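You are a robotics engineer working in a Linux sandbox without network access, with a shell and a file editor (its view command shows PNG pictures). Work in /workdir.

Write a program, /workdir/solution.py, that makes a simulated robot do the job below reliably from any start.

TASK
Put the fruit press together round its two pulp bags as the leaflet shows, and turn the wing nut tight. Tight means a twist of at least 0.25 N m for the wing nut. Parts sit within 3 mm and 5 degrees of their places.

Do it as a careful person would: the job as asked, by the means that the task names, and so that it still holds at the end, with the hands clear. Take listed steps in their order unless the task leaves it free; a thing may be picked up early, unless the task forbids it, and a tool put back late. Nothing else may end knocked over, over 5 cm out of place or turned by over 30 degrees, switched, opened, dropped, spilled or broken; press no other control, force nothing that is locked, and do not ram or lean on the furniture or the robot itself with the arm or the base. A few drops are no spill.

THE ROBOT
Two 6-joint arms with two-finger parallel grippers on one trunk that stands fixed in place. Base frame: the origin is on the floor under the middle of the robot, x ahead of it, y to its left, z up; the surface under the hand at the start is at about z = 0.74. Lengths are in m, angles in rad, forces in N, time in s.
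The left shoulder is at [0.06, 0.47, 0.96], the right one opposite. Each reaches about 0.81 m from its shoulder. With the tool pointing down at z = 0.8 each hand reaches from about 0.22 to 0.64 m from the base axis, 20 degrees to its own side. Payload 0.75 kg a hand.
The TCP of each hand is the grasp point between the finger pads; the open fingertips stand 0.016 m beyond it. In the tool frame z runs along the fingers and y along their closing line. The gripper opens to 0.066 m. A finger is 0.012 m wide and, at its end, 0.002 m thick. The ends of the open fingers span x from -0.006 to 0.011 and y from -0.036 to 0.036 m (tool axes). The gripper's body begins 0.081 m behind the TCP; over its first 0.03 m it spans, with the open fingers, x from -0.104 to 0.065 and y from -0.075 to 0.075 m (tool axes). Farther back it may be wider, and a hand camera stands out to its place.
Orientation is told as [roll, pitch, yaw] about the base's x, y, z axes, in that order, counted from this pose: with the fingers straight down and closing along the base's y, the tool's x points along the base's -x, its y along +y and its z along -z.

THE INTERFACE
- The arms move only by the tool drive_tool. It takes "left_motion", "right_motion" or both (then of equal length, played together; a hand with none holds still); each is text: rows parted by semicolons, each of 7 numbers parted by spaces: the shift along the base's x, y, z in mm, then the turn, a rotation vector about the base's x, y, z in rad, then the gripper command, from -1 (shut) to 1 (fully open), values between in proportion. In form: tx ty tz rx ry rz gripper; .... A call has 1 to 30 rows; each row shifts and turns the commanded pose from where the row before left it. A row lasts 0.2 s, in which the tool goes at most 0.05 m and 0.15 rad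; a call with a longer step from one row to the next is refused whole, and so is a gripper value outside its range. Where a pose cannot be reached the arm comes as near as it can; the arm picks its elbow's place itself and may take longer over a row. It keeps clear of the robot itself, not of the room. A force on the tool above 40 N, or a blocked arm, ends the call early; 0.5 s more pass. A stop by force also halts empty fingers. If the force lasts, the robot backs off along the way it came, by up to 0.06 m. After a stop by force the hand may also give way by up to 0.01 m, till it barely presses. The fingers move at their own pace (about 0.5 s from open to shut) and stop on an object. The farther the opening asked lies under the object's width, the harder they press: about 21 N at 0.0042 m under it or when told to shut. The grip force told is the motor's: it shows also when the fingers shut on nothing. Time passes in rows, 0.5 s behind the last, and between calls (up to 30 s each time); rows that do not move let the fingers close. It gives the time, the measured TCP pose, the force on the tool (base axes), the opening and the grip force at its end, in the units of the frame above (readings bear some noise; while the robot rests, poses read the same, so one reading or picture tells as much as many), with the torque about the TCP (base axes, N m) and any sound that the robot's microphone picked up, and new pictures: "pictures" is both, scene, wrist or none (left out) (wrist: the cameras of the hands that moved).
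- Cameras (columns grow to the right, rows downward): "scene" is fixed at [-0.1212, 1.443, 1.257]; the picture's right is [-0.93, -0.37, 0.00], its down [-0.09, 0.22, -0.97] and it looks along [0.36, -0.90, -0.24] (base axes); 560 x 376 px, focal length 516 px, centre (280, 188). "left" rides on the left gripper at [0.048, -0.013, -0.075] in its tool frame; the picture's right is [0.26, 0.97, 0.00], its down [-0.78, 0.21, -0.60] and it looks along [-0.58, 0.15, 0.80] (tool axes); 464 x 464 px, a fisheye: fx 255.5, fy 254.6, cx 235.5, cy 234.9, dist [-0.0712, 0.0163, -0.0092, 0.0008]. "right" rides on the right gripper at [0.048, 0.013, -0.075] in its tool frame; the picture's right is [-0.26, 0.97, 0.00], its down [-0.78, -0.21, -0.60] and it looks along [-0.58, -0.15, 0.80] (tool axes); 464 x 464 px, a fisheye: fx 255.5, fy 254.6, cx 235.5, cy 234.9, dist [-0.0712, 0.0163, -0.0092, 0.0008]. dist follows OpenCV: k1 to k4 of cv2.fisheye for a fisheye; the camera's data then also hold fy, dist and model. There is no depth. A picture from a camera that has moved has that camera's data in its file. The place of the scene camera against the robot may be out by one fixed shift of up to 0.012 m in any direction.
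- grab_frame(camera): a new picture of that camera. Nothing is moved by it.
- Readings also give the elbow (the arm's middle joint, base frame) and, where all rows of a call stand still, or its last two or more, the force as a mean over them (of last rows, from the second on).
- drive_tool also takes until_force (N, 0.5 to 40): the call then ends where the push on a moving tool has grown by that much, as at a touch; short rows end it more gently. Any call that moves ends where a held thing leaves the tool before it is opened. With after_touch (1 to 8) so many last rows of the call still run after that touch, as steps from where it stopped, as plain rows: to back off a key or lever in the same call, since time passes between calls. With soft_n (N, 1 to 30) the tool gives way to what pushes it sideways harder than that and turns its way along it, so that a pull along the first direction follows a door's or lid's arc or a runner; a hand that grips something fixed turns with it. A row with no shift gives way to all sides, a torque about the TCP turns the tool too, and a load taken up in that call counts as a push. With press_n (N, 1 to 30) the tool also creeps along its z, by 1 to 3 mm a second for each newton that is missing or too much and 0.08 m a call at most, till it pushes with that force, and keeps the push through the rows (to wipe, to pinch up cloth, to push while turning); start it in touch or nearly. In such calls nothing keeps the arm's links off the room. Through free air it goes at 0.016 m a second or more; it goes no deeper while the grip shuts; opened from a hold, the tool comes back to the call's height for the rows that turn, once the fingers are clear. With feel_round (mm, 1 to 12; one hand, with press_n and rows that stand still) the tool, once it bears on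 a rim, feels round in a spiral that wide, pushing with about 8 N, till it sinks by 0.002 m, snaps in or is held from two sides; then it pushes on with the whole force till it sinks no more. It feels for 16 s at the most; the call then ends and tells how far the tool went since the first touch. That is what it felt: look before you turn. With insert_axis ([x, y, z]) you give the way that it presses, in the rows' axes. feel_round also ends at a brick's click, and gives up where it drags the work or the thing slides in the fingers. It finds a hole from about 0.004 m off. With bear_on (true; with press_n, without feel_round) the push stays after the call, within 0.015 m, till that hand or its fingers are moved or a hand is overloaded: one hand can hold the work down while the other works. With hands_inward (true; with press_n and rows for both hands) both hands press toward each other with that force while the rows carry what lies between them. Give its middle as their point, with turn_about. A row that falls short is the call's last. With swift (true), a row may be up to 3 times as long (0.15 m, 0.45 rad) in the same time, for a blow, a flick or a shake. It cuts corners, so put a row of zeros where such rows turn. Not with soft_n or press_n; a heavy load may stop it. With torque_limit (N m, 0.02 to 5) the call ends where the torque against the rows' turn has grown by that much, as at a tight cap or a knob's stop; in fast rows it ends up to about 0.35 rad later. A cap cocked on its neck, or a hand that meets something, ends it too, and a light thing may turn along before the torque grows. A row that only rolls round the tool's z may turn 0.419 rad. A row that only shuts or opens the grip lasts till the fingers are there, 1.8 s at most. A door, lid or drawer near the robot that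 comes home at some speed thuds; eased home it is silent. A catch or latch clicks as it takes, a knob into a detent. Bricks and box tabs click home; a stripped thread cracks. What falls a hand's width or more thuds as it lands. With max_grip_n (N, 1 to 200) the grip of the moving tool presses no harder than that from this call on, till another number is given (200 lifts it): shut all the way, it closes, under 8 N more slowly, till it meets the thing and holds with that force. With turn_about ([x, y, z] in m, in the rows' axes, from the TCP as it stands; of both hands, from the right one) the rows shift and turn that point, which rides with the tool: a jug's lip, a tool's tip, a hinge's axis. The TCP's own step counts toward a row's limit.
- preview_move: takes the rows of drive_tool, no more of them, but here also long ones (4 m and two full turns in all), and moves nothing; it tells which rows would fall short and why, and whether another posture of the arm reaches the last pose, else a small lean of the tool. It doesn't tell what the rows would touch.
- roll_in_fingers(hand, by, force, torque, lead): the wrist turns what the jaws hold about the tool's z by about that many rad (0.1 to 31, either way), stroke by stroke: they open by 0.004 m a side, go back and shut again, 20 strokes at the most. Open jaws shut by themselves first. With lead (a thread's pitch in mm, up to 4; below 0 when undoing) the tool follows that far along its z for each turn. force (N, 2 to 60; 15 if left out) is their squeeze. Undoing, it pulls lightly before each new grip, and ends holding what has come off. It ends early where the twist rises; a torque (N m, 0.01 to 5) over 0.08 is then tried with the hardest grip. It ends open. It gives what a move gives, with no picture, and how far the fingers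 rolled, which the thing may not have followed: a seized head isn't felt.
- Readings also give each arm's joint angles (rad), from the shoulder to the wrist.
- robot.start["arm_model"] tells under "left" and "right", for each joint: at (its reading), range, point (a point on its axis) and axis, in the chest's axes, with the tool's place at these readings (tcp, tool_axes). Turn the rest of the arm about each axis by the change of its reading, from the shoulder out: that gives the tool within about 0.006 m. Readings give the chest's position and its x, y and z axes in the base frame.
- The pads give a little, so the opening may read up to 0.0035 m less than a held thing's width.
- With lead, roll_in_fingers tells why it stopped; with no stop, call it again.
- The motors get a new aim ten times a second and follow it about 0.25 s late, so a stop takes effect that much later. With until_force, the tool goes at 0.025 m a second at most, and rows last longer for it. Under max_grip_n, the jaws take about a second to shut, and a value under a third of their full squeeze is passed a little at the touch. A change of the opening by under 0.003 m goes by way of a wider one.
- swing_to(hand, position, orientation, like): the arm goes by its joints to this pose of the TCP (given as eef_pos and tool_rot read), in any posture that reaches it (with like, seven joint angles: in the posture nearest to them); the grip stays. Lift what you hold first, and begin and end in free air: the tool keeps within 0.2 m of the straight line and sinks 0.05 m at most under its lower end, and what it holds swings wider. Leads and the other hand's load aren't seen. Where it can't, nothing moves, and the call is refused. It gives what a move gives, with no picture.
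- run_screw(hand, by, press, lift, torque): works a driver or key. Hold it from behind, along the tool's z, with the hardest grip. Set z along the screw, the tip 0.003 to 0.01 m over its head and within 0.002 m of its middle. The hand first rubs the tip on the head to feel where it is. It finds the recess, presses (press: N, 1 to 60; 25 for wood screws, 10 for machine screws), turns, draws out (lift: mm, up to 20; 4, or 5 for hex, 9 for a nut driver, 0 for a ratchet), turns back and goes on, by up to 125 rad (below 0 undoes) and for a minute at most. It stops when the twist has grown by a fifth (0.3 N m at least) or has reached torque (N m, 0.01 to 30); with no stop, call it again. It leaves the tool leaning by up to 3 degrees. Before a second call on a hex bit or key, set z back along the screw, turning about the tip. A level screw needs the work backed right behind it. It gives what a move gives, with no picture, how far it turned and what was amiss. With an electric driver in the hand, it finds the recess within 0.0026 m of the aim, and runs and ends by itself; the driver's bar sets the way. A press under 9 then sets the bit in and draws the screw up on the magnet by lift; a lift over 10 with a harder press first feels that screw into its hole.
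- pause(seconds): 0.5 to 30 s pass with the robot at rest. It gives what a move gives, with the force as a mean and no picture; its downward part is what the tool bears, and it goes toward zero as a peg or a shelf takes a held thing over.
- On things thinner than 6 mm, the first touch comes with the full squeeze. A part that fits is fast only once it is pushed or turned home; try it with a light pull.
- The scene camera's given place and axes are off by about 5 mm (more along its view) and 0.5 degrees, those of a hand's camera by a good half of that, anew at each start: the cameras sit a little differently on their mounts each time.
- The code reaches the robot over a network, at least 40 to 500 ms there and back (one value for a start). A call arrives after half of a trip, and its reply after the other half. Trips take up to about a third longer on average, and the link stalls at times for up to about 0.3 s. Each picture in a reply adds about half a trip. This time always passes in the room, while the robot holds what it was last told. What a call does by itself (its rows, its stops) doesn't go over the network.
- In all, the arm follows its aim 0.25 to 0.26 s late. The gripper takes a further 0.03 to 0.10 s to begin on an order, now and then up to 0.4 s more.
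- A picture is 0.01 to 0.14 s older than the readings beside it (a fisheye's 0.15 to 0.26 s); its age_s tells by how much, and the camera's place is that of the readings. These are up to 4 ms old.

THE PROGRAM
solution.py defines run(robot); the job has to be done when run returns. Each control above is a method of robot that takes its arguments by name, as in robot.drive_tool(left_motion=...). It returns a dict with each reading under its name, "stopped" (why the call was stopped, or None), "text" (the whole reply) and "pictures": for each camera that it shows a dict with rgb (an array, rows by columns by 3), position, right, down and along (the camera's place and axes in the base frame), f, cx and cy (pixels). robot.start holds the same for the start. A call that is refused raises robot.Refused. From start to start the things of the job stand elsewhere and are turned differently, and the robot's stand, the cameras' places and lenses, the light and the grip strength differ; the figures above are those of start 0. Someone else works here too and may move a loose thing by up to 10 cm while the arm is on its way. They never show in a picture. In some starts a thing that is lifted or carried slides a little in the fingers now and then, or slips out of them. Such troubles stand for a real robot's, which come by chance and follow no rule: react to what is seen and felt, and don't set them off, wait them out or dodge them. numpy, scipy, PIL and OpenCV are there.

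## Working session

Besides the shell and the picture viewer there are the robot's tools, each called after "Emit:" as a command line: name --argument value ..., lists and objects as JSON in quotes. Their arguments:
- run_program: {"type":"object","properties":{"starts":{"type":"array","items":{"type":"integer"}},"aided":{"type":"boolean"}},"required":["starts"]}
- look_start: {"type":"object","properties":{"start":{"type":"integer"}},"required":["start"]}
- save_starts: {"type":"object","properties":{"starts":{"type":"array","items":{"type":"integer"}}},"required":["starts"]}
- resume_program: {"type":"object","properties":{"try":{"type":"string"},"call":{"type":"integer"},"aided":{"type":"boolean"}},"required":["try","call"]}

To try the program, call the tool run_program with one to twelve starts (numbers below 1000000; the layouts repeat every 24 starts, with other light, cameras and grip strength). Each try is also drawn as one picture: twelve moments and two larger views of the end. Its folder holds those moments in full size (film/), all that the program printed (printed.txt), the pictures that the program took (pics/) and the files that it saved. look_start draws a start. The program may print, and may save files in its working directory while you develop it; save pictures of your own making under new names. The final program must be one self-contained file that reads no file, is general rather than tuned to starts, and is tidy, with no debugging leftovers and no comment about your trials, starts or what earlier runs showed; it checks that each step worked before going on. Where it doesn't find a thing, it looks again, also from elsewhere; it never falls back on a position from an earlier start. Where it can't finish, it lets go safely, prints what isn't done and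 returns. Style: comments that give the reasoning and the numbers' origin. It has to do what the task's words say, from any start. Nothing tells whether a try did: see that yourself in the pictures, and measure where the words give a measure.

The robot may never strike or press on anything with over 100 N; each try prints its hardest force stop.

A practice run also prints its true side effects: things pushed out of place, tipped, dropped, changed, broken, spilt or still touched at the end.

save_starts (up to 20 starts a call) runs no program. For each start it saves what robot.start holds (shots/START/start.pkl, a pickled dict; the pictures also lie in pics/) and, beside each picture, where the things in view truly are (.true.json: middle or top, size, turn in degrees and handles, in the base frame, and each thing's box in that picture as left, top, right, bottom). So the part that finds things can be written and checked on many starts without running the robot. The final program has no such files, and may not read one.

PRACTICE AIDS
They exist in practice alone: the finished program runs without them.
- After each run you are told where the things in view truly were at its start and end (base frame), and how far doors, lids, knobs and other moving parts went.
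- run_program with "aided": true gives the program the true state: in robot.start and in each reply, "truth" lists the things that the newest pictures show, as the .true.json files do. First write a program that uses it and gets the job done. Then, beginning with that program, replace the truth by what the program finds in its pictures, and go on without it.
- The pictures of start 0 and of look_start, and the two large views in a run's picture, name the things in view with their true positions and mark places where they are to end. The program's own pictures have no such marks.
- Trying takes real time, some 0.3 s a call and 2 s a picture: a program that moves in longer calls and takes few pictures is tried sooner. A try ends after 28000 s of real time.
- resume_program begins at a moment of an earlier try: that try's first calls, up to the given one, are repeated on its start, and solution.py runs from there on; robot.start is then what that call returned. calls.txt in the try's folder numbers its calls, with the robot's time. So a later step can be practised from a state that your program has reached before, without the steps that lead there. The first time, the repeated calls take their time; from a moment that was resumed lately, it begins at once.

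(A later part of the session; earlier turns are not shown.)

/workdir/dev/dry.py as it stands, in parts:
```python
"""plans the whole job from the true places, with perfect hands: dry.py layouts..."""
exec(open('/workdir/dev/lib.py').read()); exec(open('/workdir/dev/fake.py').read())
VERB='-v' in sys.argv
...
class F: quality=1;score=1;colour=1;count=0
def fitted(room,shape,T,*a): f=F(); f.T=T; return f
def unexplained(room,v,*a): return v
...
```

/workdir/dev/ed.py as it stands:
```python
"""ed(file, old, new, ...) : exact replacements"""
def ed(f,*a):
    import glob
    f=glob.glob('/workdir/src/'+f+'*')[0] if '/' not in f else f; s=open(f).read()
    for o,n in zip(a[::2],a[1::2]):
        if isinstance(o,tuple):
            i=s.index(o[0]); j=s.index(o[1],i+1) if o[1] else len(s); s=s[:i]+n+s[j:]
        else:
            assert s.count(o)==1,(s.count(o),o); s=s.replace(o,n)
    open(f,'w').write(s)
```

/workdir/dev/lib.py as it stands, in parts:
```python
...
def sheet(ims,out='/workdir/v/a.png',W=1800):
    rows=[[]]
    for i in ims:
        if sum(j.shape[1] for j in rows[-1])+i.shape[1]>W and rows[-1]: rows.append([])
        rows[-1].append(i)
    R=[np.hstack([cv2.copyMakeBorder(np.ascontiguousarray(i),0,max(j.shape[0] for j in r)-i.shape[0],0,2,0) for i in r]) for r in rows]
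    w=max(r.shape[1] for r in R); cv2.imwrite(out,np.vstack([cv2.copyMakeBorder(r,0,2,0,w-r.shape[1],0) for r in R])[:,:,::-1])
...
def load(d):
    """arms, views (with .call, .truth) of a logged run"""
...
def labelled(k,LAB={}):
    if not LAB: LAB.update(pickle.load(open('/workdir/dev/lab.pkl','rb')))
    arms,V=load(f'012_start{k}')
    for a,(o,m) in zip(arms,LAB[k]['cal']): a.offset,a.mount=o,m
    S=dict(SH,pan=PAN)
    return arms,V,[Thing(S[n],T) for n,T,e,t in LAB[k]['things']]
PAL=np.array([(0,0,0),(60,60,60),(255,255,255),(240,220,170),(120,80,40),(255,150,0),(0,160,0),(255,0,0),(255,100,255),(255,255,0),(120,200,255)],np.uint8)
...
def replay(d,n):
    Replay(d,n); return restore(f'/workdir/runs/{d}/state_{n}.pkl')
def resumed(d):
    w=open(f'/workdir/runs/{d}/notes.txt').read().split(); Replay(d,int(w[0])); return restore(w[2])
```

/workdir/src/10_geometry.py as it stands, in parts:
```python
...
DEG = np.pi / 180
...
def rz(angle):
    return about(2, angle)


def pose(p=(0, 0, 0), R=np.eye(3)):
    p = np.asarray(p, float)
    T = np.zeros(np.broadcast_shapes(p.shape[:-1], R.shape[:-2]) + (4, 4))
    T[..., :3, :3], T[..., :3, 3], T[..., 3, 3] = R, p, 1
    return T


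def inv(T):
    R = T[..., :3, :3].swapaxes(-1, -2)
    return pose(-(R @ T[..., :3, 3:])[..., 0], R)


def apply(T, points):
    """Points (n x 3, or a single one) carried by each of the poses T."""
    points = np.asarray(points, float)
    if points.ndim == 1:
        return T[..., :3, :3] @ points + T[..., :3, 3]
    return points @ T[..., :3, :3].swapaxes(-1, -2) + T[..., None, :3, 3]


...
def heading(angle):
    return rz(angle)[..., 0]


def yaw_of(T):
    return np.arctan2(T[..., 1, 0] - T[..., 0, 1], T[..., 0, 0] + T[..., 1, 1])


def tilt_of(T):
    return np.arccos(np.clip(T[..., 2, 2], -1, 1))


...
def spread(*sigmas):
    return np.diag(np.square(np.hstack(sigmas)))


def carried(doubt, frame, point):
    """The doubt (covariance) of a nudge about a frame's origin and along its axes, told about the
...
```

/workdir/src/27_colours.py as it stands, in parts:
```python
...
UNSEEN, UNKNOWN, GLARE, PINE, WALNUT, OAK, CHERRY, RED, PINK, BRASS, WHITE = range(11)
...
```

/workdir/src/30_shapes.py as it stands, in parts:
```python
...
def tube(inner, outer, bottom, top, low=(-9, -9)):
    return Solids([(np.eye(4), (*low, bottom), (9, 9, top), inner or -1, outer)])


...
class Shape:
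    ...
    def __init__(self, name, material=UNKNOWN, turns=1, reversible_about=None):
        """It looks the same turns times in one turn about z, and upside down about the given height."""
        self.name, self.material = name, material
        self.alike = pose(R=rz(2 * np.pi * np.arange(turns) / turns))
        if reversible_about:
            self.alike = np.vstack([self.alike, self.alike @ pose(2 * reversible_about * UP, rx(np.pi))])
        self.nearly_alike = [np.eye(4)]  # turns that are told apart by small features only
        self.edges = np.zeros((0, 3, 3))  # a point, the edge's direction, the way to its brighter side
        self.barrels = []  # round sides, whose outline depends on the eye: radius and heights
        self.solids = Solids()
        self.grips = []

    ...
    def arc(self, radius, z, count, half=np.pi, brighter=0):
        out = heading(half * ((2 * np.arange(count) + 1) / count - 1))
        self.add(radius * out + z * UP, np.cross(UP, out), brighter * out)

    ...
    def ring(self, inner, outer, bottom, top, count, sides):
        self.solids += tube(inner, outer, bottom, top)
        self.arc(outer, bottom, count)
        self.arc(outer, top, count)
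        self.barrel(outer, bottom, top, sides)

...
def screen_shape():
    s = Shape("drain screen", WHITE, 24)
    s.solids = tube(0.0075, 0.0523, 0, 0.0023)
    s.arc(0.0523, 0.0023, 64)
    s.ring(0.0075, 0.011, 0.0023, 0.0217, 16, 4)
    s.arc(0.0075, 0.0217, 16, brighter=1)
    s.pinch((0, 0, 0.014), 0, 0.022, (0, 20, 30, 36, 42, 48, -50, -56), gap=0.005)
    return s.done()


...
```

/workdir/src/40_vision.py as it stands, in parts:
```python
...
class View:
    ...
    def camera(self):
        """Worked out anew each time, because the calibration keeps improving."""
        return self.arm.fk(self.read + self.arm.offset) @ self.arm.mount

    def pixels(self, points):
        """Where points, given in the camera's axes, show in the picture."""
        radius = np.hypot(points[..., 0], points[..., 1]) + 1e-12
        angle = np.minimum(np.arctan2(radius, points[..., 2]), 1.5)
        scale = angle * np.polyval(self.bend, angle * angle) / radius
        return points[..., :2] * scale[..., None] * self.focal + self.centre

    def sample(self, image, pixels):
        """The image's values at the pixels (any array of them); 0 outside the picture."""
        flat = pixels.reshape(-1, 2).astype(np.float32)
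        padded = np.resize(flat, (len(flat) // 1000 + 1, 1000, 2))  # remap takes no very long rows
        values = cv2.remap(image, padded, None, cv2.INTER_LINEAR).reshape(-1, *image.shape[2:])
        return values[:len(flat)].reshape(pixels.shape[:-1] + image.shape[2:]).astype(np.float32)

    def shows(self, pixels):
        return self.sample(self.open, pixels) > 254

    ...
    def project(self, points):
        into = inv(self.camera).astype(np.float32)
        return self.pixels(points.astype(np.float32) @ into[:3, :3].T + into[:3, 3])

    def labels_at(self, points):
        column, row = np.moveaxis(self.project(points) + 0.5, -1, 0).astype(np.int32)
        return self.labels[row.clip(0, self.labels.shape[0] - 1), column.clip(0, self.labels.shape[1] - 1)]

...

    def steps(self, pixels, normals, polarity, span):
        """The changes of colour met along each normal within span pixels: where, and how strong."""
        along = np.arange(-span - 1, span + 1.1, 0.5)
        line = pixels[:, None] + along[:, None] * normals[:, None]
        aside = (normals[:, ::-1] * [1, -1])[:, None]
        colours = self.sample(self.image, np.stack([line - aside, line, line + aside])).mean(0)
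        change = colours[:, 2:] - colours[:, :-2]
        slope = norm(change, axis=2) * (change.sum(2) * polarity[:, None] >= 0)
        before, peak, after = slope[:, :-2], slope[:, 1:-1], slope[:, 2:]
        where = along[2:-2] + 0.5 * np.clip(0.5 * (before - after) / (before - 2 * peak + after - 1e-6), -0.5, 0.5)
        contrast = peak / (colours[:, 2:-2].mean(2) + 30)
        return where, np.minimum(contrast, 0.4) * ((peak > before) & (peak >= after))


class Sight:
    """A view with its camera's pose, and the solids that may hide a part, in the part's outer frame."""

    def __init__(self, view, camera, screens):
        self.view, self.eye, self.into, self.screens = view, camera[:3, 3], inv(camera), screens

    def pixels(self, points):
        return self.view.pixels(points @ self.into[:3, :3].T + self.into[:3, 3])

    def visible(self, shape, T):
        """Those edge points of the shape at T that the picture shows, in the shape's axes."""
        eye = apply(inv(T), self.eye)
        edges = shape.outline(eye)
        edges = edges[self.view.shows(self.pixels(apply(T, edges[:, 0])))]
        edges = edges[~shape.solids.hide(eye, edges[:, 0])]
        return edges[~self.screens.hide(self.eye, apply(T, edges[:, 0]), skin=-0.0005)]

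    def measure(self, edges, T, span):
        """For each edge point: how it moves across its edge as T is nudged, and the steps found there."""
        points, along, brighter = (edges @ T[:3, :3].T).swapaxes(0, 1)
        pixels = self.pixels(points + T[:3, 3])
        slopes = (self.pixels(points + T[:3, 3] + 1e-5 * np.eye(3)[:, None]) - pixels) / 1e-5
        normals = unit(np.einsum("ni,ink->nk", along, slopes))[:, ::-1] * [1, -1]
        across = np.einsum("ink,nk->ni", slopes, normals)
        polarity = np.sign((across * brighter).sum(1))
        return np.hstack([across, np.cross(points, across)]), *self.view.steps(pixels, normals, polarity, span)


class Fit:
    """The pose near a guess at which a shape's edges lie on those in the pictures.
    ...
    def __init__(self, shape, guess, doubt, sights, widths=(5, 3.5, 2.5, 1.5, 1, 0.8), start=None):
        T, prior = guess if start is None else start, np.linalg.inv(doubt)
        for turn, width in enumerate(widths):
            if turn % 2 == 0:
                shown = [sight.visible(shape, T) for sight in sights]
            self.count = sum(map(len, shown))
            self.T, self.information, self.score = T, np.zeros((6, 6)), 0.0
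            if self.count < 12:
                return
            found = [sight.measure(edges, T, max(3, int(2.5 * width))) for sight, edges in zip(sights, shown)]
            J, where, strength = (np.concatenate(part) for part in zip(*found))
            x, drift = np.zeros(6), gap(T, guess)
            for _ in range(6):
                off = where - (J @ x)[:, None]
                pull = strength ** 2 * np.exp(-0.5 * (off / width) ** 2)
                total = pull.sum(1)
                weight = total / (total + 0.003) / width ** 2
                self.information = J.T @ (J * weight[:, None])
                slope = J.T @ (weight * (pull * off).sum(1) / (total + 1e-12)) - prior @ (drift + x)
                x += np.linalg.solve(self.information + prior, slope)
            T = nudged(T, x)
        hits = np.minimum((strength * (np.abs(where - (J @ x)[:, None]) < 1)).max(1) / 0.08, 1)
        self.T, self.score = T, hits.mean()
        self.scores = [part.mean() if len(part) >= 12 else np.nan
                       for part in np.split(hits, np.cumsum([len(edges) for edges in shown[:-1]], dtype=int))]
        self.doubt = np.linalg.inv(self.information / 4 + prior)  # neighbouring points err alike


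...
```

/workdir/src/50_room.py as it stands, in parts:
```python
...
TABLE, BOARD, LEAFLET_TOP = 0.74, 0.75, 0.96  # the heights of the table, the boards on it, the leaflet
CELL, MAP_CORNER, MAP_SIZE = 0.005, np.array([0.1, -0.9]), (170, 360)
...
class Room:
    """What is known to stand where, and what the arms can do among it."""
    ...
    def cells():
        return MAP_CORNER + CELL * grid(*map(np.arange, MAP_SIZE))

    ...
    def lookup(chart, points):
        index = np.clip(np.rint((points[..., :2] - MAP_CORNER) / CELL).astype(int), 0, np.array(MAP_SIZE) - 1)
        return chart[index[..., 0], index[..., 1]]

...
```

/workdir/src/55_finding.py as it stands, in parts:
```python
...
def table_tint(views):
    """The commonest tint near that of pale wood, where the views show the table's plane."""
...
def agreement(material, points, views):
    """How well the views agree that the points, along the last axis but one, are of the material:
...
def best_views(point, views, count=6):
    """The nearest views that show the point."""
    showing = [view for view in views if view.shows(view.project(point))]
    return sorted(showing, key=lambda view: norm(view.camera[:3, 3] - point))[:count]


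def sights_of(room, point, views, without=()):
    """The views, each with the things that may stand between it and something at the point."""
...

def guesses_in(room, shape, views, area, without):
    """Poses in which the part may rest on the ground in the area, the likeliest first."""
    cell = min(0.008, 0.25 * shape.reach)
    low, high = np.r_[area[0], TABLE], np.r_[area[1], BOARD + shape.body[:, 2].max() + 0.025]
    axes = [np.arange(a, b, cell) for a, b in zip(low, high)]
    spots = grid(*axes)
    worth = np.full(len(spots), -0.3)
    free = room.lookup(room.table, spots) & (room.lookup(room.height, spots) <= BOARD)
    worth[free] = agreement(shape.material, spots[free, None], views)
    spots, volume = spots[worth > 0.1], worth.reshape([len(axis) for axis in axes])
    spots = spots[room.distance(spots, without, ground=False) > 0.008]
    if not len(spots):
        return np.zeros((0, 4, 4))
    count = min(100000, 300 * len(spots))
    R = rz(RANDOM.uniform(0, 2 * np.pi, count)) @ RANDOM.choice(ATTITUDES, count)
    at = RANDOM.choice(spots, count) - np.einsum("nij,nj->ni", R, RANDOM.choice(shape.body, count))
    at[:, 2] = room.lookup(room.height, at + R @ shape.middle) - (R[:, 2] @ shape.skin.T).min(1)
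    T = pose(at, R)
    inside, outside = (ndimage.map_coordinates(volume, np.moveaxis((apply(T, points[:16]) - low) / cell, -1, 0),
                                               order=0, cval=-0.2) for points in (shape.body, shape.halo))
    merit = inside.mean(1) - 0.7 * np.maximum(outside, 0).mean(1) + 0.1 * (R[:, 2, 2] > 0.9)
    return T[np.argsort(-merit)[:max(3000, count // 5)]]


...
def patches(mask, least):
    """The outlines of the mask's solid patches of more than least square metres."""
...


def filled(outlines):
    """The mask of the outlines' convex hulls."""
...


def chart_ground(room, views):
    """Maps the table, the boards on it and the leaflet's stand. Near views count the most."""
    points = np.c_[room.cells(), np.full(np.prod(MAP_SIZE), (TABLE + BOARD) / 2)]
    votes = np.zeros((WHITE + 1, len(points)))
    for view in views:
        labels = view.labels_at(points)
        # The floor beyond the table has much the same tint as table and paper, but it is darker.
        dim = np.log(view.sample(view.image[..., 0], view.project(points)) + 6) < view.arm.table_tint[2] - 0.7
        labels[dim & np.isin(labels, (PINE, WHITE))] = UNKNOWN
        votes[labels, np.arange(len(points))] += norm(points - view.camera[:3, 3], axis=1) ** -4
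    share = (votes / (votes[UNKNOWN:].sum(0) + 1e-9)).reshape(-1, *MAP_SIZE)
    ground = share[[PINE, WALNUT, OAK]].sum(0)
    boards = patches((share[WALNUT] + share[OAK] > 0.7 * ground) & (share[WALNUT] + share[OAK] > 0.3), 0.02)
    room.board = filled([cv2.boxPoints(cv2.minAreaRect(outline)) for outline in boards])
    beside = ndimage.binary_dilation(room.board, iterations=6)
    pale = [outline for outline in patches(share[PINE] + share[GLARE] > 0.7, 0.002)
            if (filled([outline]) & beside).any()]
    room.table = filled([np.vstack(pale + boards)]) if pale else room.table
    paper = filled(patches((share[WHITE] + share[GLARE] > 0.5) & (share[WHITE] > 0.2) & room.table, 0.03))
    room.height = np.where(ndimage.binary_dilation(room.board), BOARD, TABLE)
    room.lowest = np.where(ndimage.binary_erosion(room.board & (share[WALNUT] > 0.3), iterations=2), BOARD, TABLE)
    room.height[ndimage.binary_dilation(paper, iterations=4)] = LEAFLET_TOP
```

```bash
cd /workdir; cat > dev/t.py <<'E'
exec(open('dev/lib.py').read())
ims=[]
for d in sys.argv[1:]:
    n=min(int(f.split('_')[-1][:-4]) for f in glob.glob(f'runs/{d}/state_*.pkl'))
    job=replay(d,n); R=job.room; arms,V=load(d); V=[v for v in V if v.call<=n]
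    for v in V: v.arm=R.arms[v.arm.side=='right']
    P=np.c_[R.cells(),np.full(np.prod(MAP_SIZE),TABLE)]; acc=0; W=1e-9
    for v in V:
        u=v.project(P); w=v.shows(u)*norm(P-v.camera[:3,3],axis=1)**-6; acc=acc+v.sample(v.image,u)*w[:,None]; W=W+w
    im=(acc/W[:,None]).reshape(*MAP_SIZE,3).astype(np.uint8); S=2.4; im=cv2.resize(im,None,fx=S,fy=S)
    for m,c in((R.table,(0,0,255)),(R.board,(0,255,0)),(R.height>BOARD,(255,0,255))):
        for o in cv2.findContours(m.astype(np.uint8),cv2.RETR_LIST,cv2.CHAIN_APPROX_NONE)[0]: cv2.polylines(im,[np.int32((o+.5)*S)],True,c)
    ims.append(im[::-1,::-1]); print(d,job.eyes.pan.T[:3,3],yaw_of(job.eyes.pan.T)/DEG,0.1+CELL*np.argmax(R.table[:,180]))
sheet(ims)
E
python dev/t.py 013_start2 013_start14 013_start17 013_start20; grep "target\|drag\|pulled" runs/013_start14/notes.txt
```

```text
013_start2 [0.4727 0.0178 0.7402] 179.63045165985483 0.20500000000000002
013_start14 [0.5639 0.0322 0.7389] -179.99603537327854 0.20500000000000002
013_start17 [ 0.5219 -0.0227  0.7389] -176.62618992319904 0.245
013_start20 [ 0.5116 -0.0361  0.74  ] -176.121188861627 0.255
147 target [-0.255 0.005 0.000] 0.144 0.499 0.565 0.045
175 target [-0.255 0.005 0.000] 0.084 0.499 0.565 0.045
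175 drag left 0.851
184 pulled 0.0072 [-47.5 -6.5 -12.2 45.6 57.6 -80.6] (26.0 -6.7 1.2)
192 target [-0.060 -0.045 0.000] 0.037 0.5 0.579 0.035
192 drag left 0.262
198 pulled 0.0051 [-60.6 -36.7 -0.2 -44.6 32.0 -77.9] (4.5 26.2 3.5)
207 target [-0.050 -0.040 0.000] 0.0357 0.5 0.581 0.0354
207 drag left 0.262
214 pulled 0.0043 [-51.5 -33.6 0.2 -49.0 22.9 -58.8] (0.5 29.2 10.7)
223 target [-0.040 -0.030 0.000] 0.0339 0.499 0.588 0.0316
223 drag left 0.262
230 pulled 0.0062 [-34.2 -25.6 10.8 -49.8 10.6 -64.9] (2.6 21.1 -4.7)
    self.drag_pan(shift)
  File "solution.py", line 1758, in drag_pan
```

View /workdir/v/a.png

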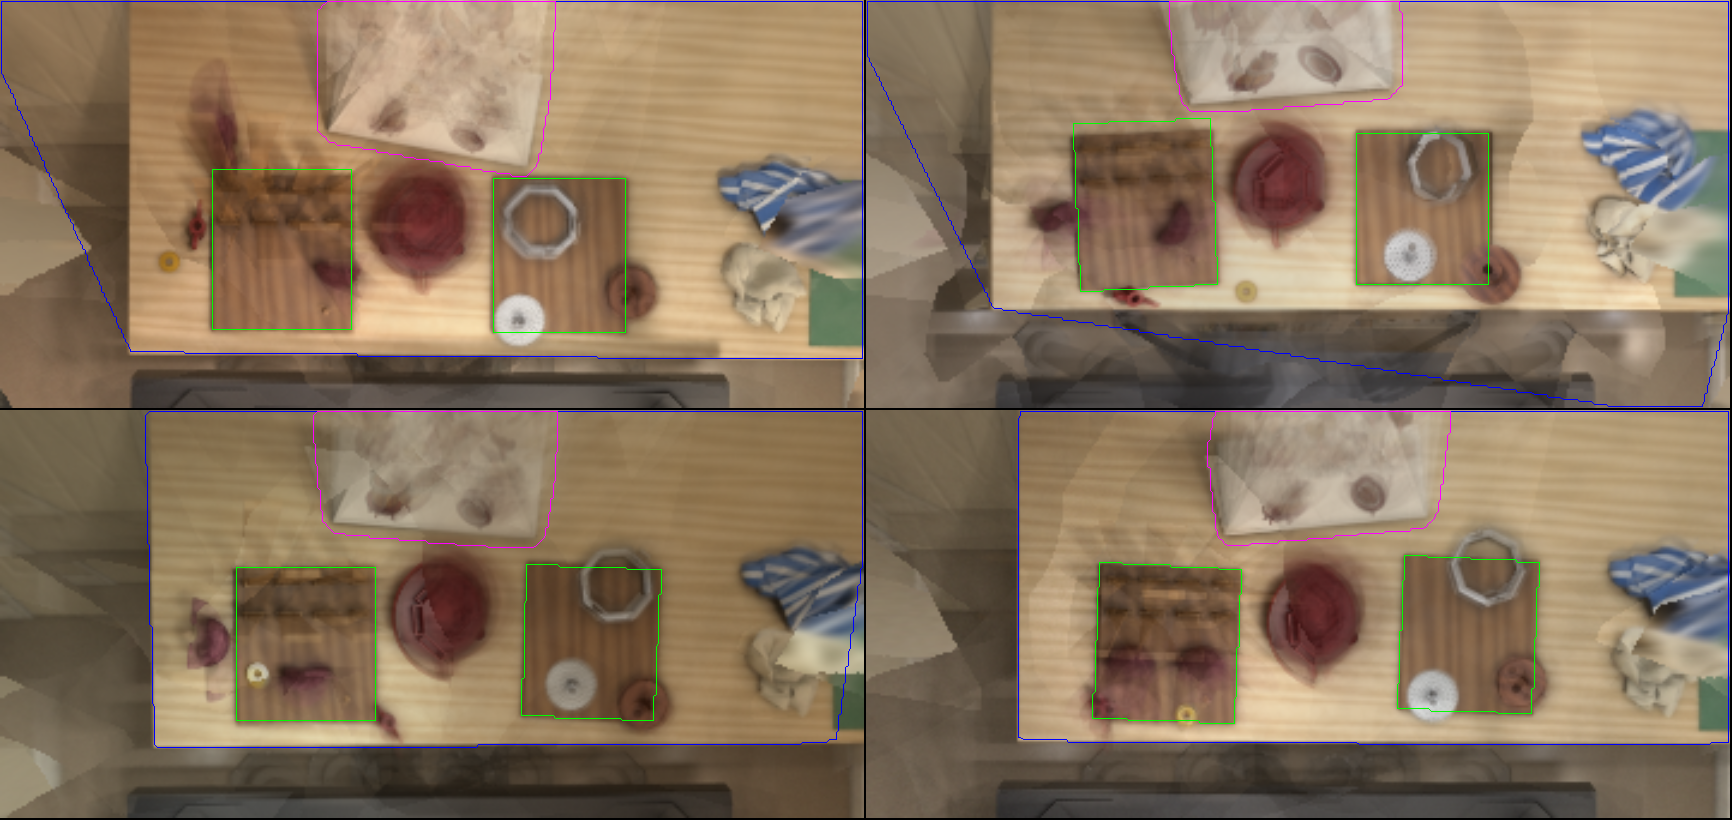

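```bash
cd /workdir; ls start0/pics shots/0/pics; python -c "
import json;d=json.load(open('/workdir/shots/0/pics/000_scene.true.json'));print({k:v for k,v in d.items() if k!='things'});[print({k:v for k,v in t.items() if k!='box'}) for t in d['things'] if t['name']!='stave']"
```

```text
shots/0/pics:
000_left.json
000_left.png
000_left.true.json
000_right.json
000_right.png
000_right.true.json
000_scene.json
000_scene.png
000_scene.true.json

start0/pics:
000_left.json
000_left.png
000_right.json
000_right.png
000_scene.json
000_scene.png
{'time_s': 0.0}
{'name': 'press pan', 'centre': [0.473, -0.02, 0.84], 'size': [0.21, 0.241, 0.2], 'yaw': -91.0, 'tilt': 0, 'foot_top_z': [0.74, 0.94]}
{'name': 'drain screen', 'centre': [0.36, -0.321, 0.761], 'size': [0.105, 0.105, 0.022], 'yaw': 174.0, 'tilt': 0, 'foot_top_z': [0.75, 0.772]}
{'name': 'pulp bag', 'centre': [0.682, 0.37, 0.78], 'size': [0.103, 0.049, 0.08], 'yaw': -34.0, 'tilt': 0, 'foot_top_z': [0.74, 0.82]}
{'name': 'pulp bag', 'centre': [0.296, 0.02, 0.78], 'size': [0.103, 0.049, 0.08], 'yaw': -92.0, 'tilt': 0, 'foot_top_z': [0.74, 0.82]}
{'name': 'basket hoop', 'centre': [0.518, -0.308, 0.77], 'size': [0.146, 0.146, 0.041], 'yaw': -93.0, 'tilt': 0, 'foot_top_z': [0.75, 0.791]}
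{'name': 'pressing plate', 'centre': [0.424, -0.447, 0.775], 'size': [0.109, 0.109, 0.05], 'yaw': -4.0, 'tilt': 0, 'foot_top_z': [0.75, 0.8]}
{'name': 'thrust washer', 'centre': [0.406, 0.165, 0.753], 'size': [0.042, 0.042, 0.006], 'yaw': 64.0, 'tilt': 0, 'foot_top_z': [0.75, 0.756]}
{'name': 'wing nut', 'centre': [0.336, 0.385, 0.768], 'size': [0.089, 0.032, 0.036], 'yaw': -45.0, 'tilt': 0, 'foot_top_z': [0.75, 0.786]}
```

View /workdir/runs/013_start17/film.png

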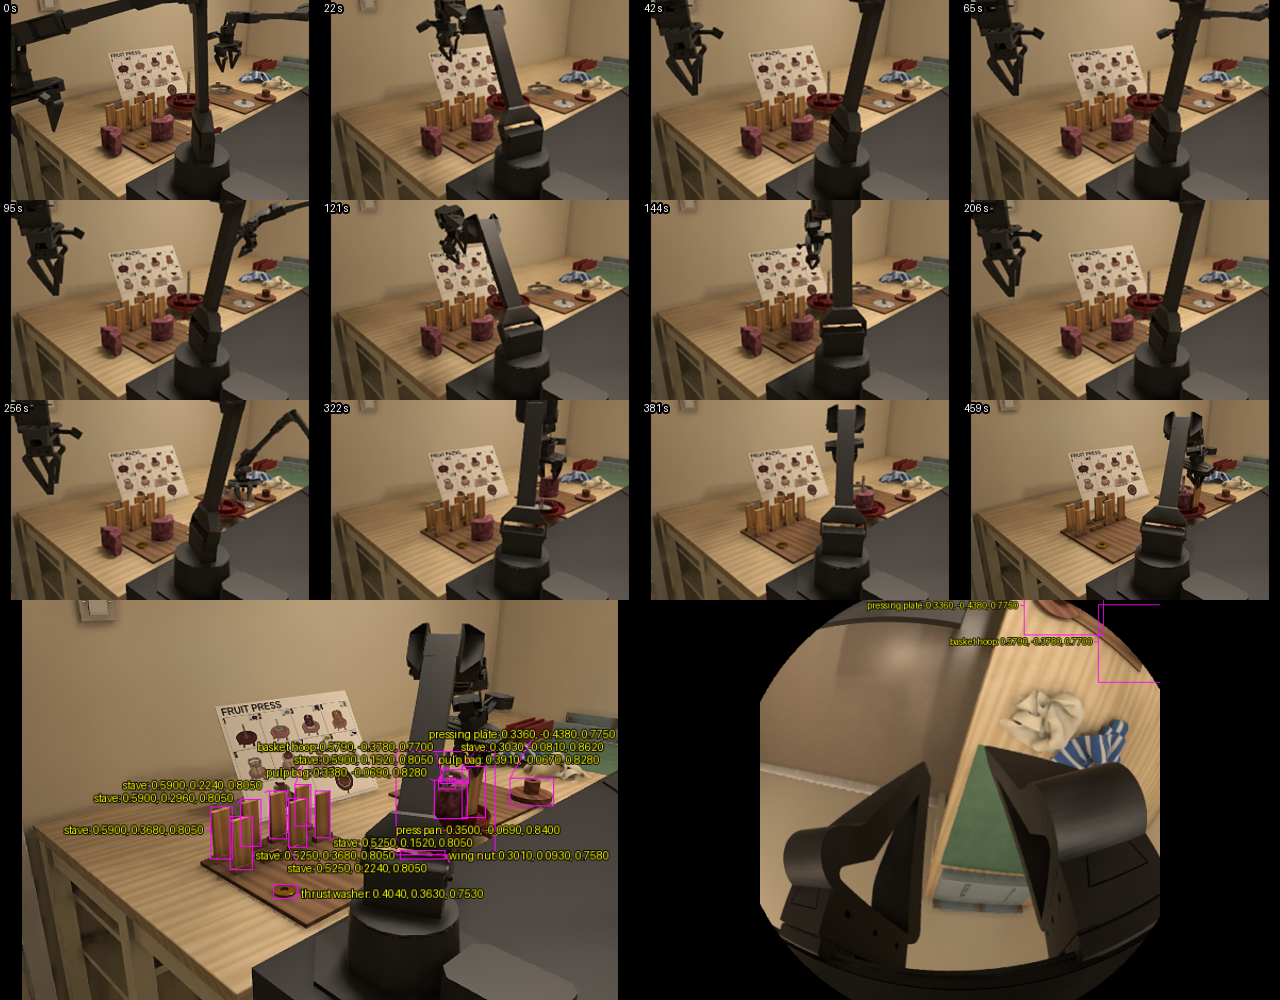

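```bash
cd /workdir; cat > dev/t.py <<'E'
exec(open('dev/lib.py').read())
ims=[]
for d,n,cs in(('013_start17',186,(198,202,139,160)),('013_start2',136,(152,129))):
    job=replay(d,n); R=job.room; arms,V=load(d)
    for v in V:
        if v.call in cs:
            v.arm=R.arms[v.arm.side=='right']; ims+=[v.image[::-1,::-1][130:440,90:380],PAL[v.labels][::-1,::-1][130:440,90:380]]
sheet([cv2.resize(i,None,fx=1.5,fy=1.5,interpolation=cv2.INTER_NEAREST) for i in ims])
E
python dev/t.py
```

```text
(no output)
```

View /workdir/v/a.png

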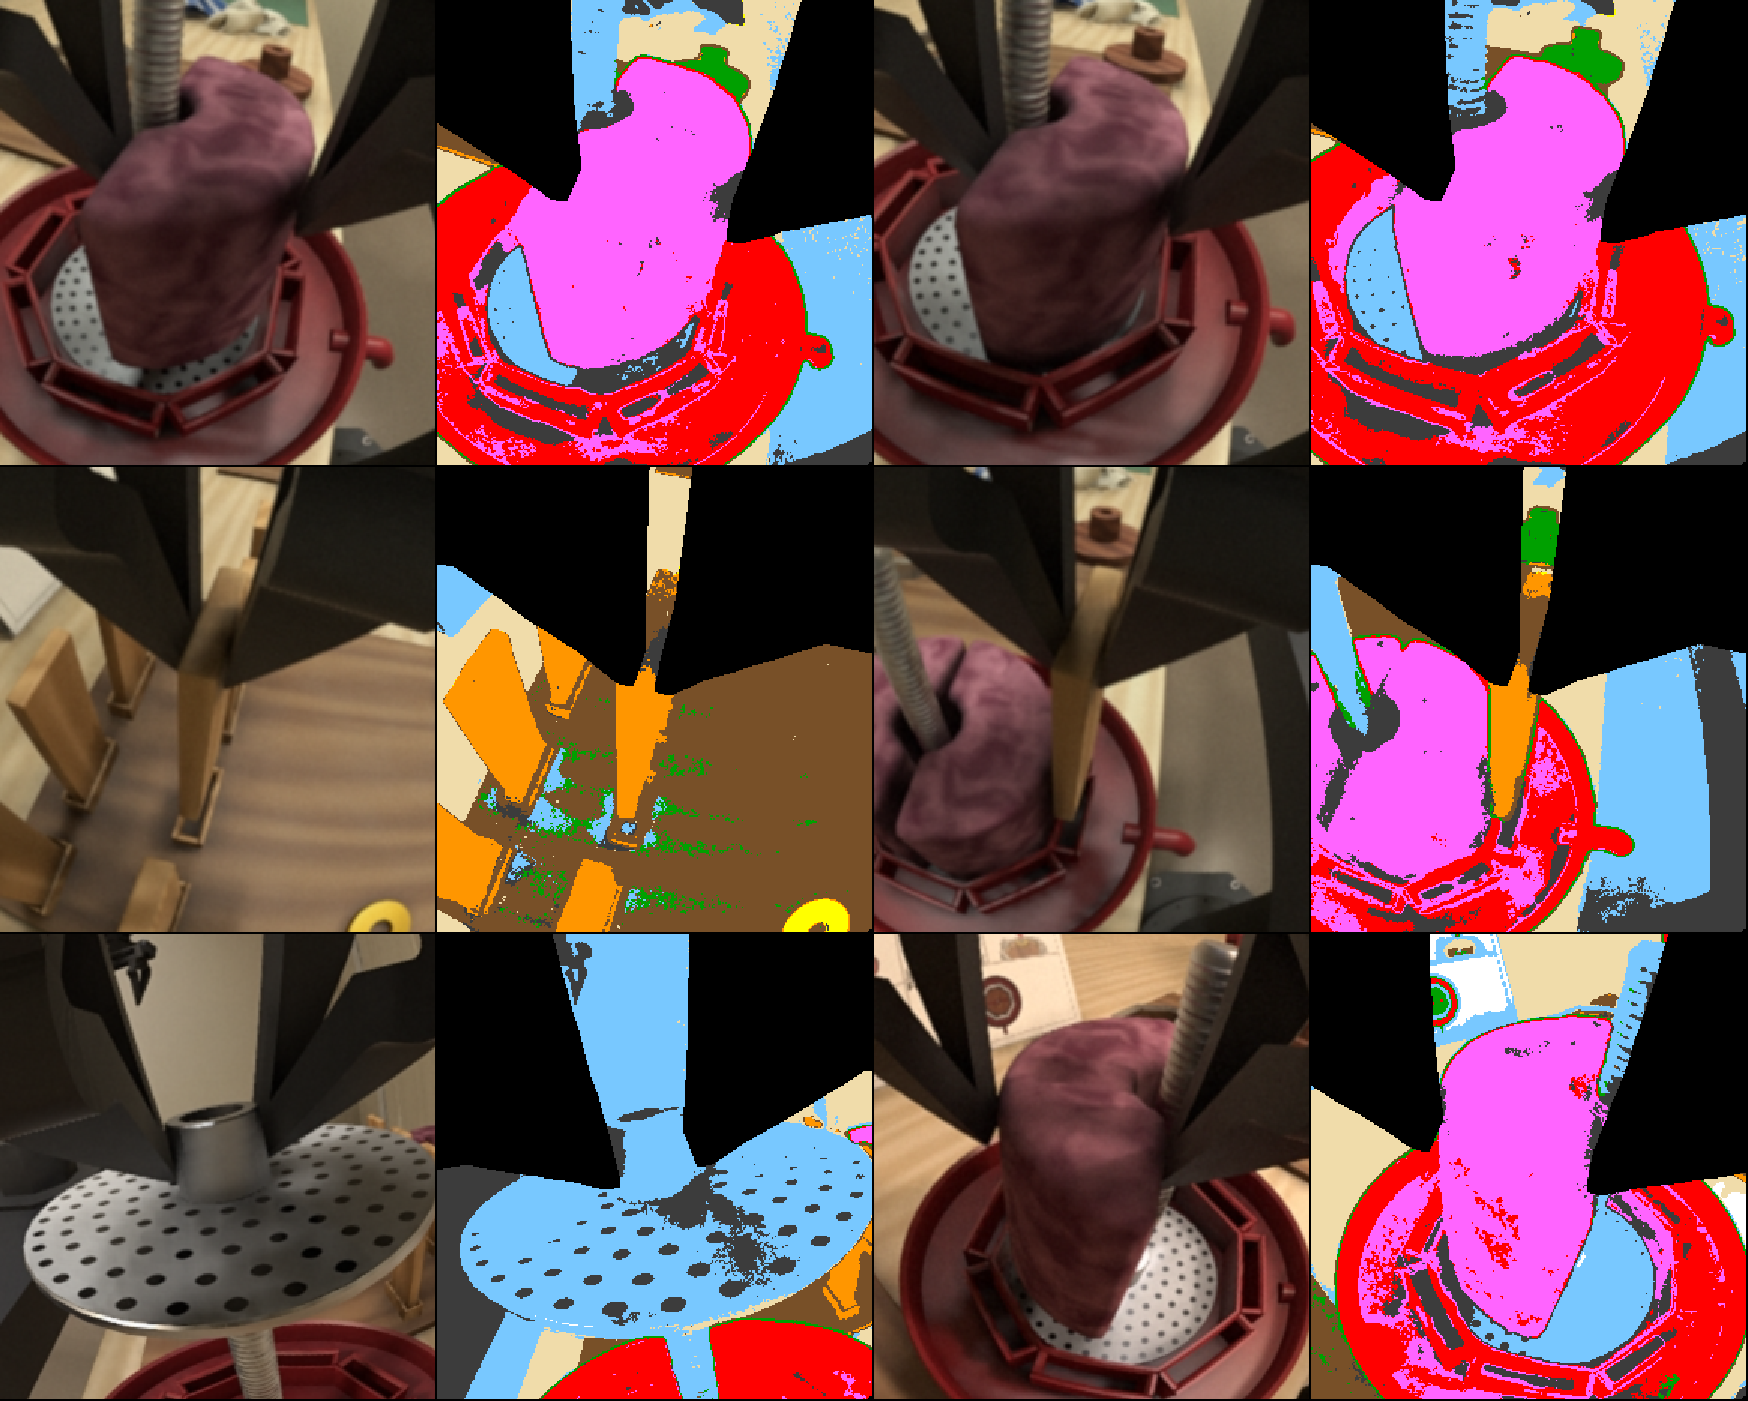

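```bash
cd /workdir
python - <<'E'
exec(open('dev/ed.py').read())
ed('30','''        self.name, self.material = name, material
''','''        self.name, self.material = name, material
        self.plain = material in (OAK, PINK, CHERRY)  # whether it shows its colour all over, unlike metal
''',
'''    s.solids = tube(0.0075, 0.0523, 0, 0.0023)
    s.arc(0.0523, 0.0023, 64)
    s.ring(0.0075, 0.011, 0.0023, 0.0217, 16, 4)
    s.arc(0.0075, 0.0217, 16, brighter=1)
''','''    s.ring(0.008, 0.0524, 0, 0.003, 48, 0)
    s.ring(0.008, 0.011, 0.003, 0.022, 16, 4)
    s.arc(0.008, 0.022, 16, brighter=1)
''')
ed('40',('''    def steps(self, pixels''','''class Sight:'''),'''    def steps(self, pixels, normals, polarity, span, material=None):
        """The changes of colour met along each normal within span pixels: where, and how strong.
        If a material is given, those count little that have it on neither side."""
        along = np.arange(-span - 1, span + 1.1, 0.5)
        line = pixels[:, None] + along[:, None] * normals[:, None]
        aside = (normals[:, ::-1] * [1, -1])[:, None]
        colours = self.sample(self.image, np.stack([line - aside, line, line + aside])).mean(0)
        change = colours[:, 2:] - colours[:, :-2]
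        slope = norm(change, axis=2) * (change.sum(2) * polarity[:, None] >= 0)
        before, peak, after = slope[:, :-2], slope[:, 1:-1], slope[:, 2:]
        where = along[2:-2] + 0.5 * np.clip(0.5 * (before - after) / (before - 2 * peak + after - 1e-6), -0.5, 0.5)
        contrast = np.minimum(peak / (colours[:, 2:-2].mean(2) + 30), 0.4)
        if material:
            sides = line[:, 2:-2] + np.multiply.outer([-2, 2], normals[:, None])
            contrast *= np.maximum(self.sample(np.uint8(self.labels == material) * 255, sides).max(0) / 255, 0.15)
        return where, contrast * ((peak > before) & (peak >= after))


''',
'''    def measure(self, edges, T, span):''','''    def measure(self, edges, T, span, material=None):''',
'''normals, polarity, span)

''','''normals, polarity, span, material)

''',
'''            found = [sight.measure(edges, T, max(3, int(2.5 * width))) for sight, edges in zip(sights, shown)]
''','''            found = [sight.measure(edges, T, max(3, int(2.5 * width)), shape.plain and shape.material)
                     for sight, edges in zip(sights, shown)]
''',
('''        self.scores = [''','''        self.doubt = np.linalg.inv(self.information / 4'''),'')
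ed('55',('def fitted(','def guesses_in'),'''def refined(room, shape, T, doubt, views, without=(), width=3, frame=None):
    """The fit near T to the nearest views. Its quality is high only if both edges and colour agree.
    The doubt is told about the frame, or else about the part's middle."""
    middle = apply(T, shape.middle)
    views = best_views(middle, views)
    fit = Fit(shape, T, carried(doubt, pose(middle) if frame is None else frame, T[:3, 3]),
              sights_of(room, middle, views, without), np.geomspace(width, 0.8, 6))
    fit.colour = agreement(shape.material, apply(fit.T, shape.body), views)
    fit.quality = fit.score * fit.count / (fit.count + 30) * max(fit.colour, 0)
    return fit


def fitted(room, shape, T, views, without=()):
    """The same for a rough T. Most things stand level on the ground, so that is tried too, and
    preferred if it fits as well."""
    T = min(T @ shape.alike, key=tilt_of)
    fit = refined(room, shape, T, spread([0.004] * 3, [0.15] * 3), views, without)
    if tilt_of(T) < 0.5 and T[2, 3] < BOARD + 0.02:
        R, ground = rz(yaw_of(T)), np.median(room.lookup(room.height, apply(T, shape.skin)))
        T = pose(np.r_[(apply(T, shape.middle) - R @ shape.middle)[:2], min(ground, BOARD)], R)
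        level = refined(room, shape, T, spread(0.004, 0.004, 0.002, 0.01, 0.01, 0.15), views, without)
        level.quality *= 1.08
        return max(fit, level, key=lambda fit: fit.quality)
    return fit


''',
('def chart_ground',None),'''def inside_edge(cells, light, weight, outward):
    """The cells on the table's side of one of its edges. That is the straight line, about square
    to the bearing outward, across which the light falls off the most."""
    best, inside = 0.0, None
    for angle in outward + np.radians(np.arange(-6, 6.1, 0.5)):
        bins = np.int32(cells @ heading(angle)[:2] / CELL + 300)
        total = np.bincount(bins, weight)
        profile = np.bincount(bins, weight * light) / (total + 1e-9)
        fall = (profile[:-3] - profile[3:]) * profile[:-3] * np.minimum(total[:-3], total[3:])
        if fall.max() > best:
            best, inside = fall.max(), bins <= fall.argmax() + 1
    return inside.reshape(MAP_SIZE)


def chart_ground(room, views):
    """Maps the table, the boards on it and the leaflet's stand. Near views count the most."""
    cells = room.cells()
    points = np.c_[cells, np.full(len(cells), TABLE + 0.003)]
    votes, light = np.zeros((WHITE + 1, len(cells))), 0
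    for view in views:
        labels, weight = view.labels_at(points), norm(points - view.camera[:3, 3], axis=1) ** -4
        lit = (view.sample(view.image[..., 0], view.project(points)) + 6) / np.exp(view.arm.table_tint[2])
        labels[(lit < 0.5) & np.isin(labels, (PINE, WHITE))] = UNKNOWN  # the floor has much the same tint
        votes[labels, np.arange(len(cells))] += weight
        light = light + weight * np.minimum(lit, 1) * (labels != UNSEEN)
    seen = votes[UNKNOWN:].sum(0) + 1e-9
    share, (x, y) = (votes / seen).reshape(-1, *MAP_SIZE), cells.T
    room.table = (inside_edge(cells, light / seen, (seen > 1) & (x < 0.4) & (np.abs(y) < 0.55), np.pi)
                  & inside_edge(cells, light / seen, (seen > 1) & (np.abs(x - 0.55) < 0.22) & (y > 0.45), np.pi / 2))
    dark = share[WALNUT] + share[OAK]
    boards = patches((dark > 0.7 * (dark + share[PINE])) & (dark > 0.3) & room.table, 0.02)
    room.board = filled([cv2.boxPoints(cv2.minAreaRect(outline)) for outline in boards])
    paper = filled(patches((share[WHITE] + share[GLARE] > 0.5) & (share[WHITE] > 0.2) & room.table, 0.03))
    room.height = np.where(ndimage.binary_dilation(room.board), BOARD, TABLE)
    room.lowest = np.where(ndimage.binary_erosion(room.board & (share[WALNUT] > 0.3), iterations=2), BOARD, TABLE)
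    room.height[ndimage.binary_dilation(paper, iterations=4)] = LEAFLET_TOP


''')
E
cat > dev/map.py <<'E'
exec(open('dev/lib.py').read())
ims=[]
for d in sys.argv[1:]:
    if d.isdigit():
        arms,V,_=labelled(int(d)); R=Room(arms)
        for a in arms: a.table_tint=table_tint([v for v in V if v.arm is a])
    else:
        n=min(int(f.split('_')[-1][:-4]) for f in glob.glob(f'runs/{d}/state_*.pkl'))
        job=replay(d,n); R=job.room; arms,V=load(d); V=[v for v in V if v.call<=n][:30]
        for v in V: v.arm=R.arms[v.arm.side=='right']
    chart_ground(R,V)
    P=np.c_[R.cells(),np.full(np.prod(MAP_SIZE),TABLE)]; acc=0; W=1e-9
    for v in V:
        u=v.project(P); w=v.shows(u)*norm(P-v.camera[:3,3],axis=1)**-6; acc=acc+v.sample(v.image,u)*w[:,None]; W=W+w
    im=(acc/W[:,None]).reshape(*MAP_SIZE,3).astype(np.uint8); S=2.4 if len(sys.argv)<8 else 1.24; im=cv2.resize(im,None,fx=S,fy=S)
    for m,c in((R.table,(0,0,255)),(R.board,(0,255,0)),(R.height>BOARD,(255,0,255))):
        for o in cv2.findContours(m.astype(np.uint8),cv2.RETR_LIST,cv2.CHAIN_APPROX_NONE)[0]: cv2.polylines(im,[np.int32((o+.5)*S)],True,c)
    ims.append(im[::-1,::-1]); print(d,'edge %.3f'%(0.1+CELL*np.argmax(R.table[:,180])),end='; ')
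sheet(ims)
E
python dev/map.py 013_start2 013_start14 013_start17 013_start20 $(seq 120 131)
```

```text
013_start2 edge 0.215; 013_start14 edge 0.305; 013_start17 edge 0.255; 013_start20 edge 0.260; 120 edge 0.260; 121 edge 0.255; 122 edge 0.215; 123 edge 0.305; 124 edge 0.310; 125 edge 0.255; 126 edge 0.260; 127 edge 0.255; 128 edge 0.250; 129 edge 0.300; 130 edge 0.200; 131 edge 0.255; 
```

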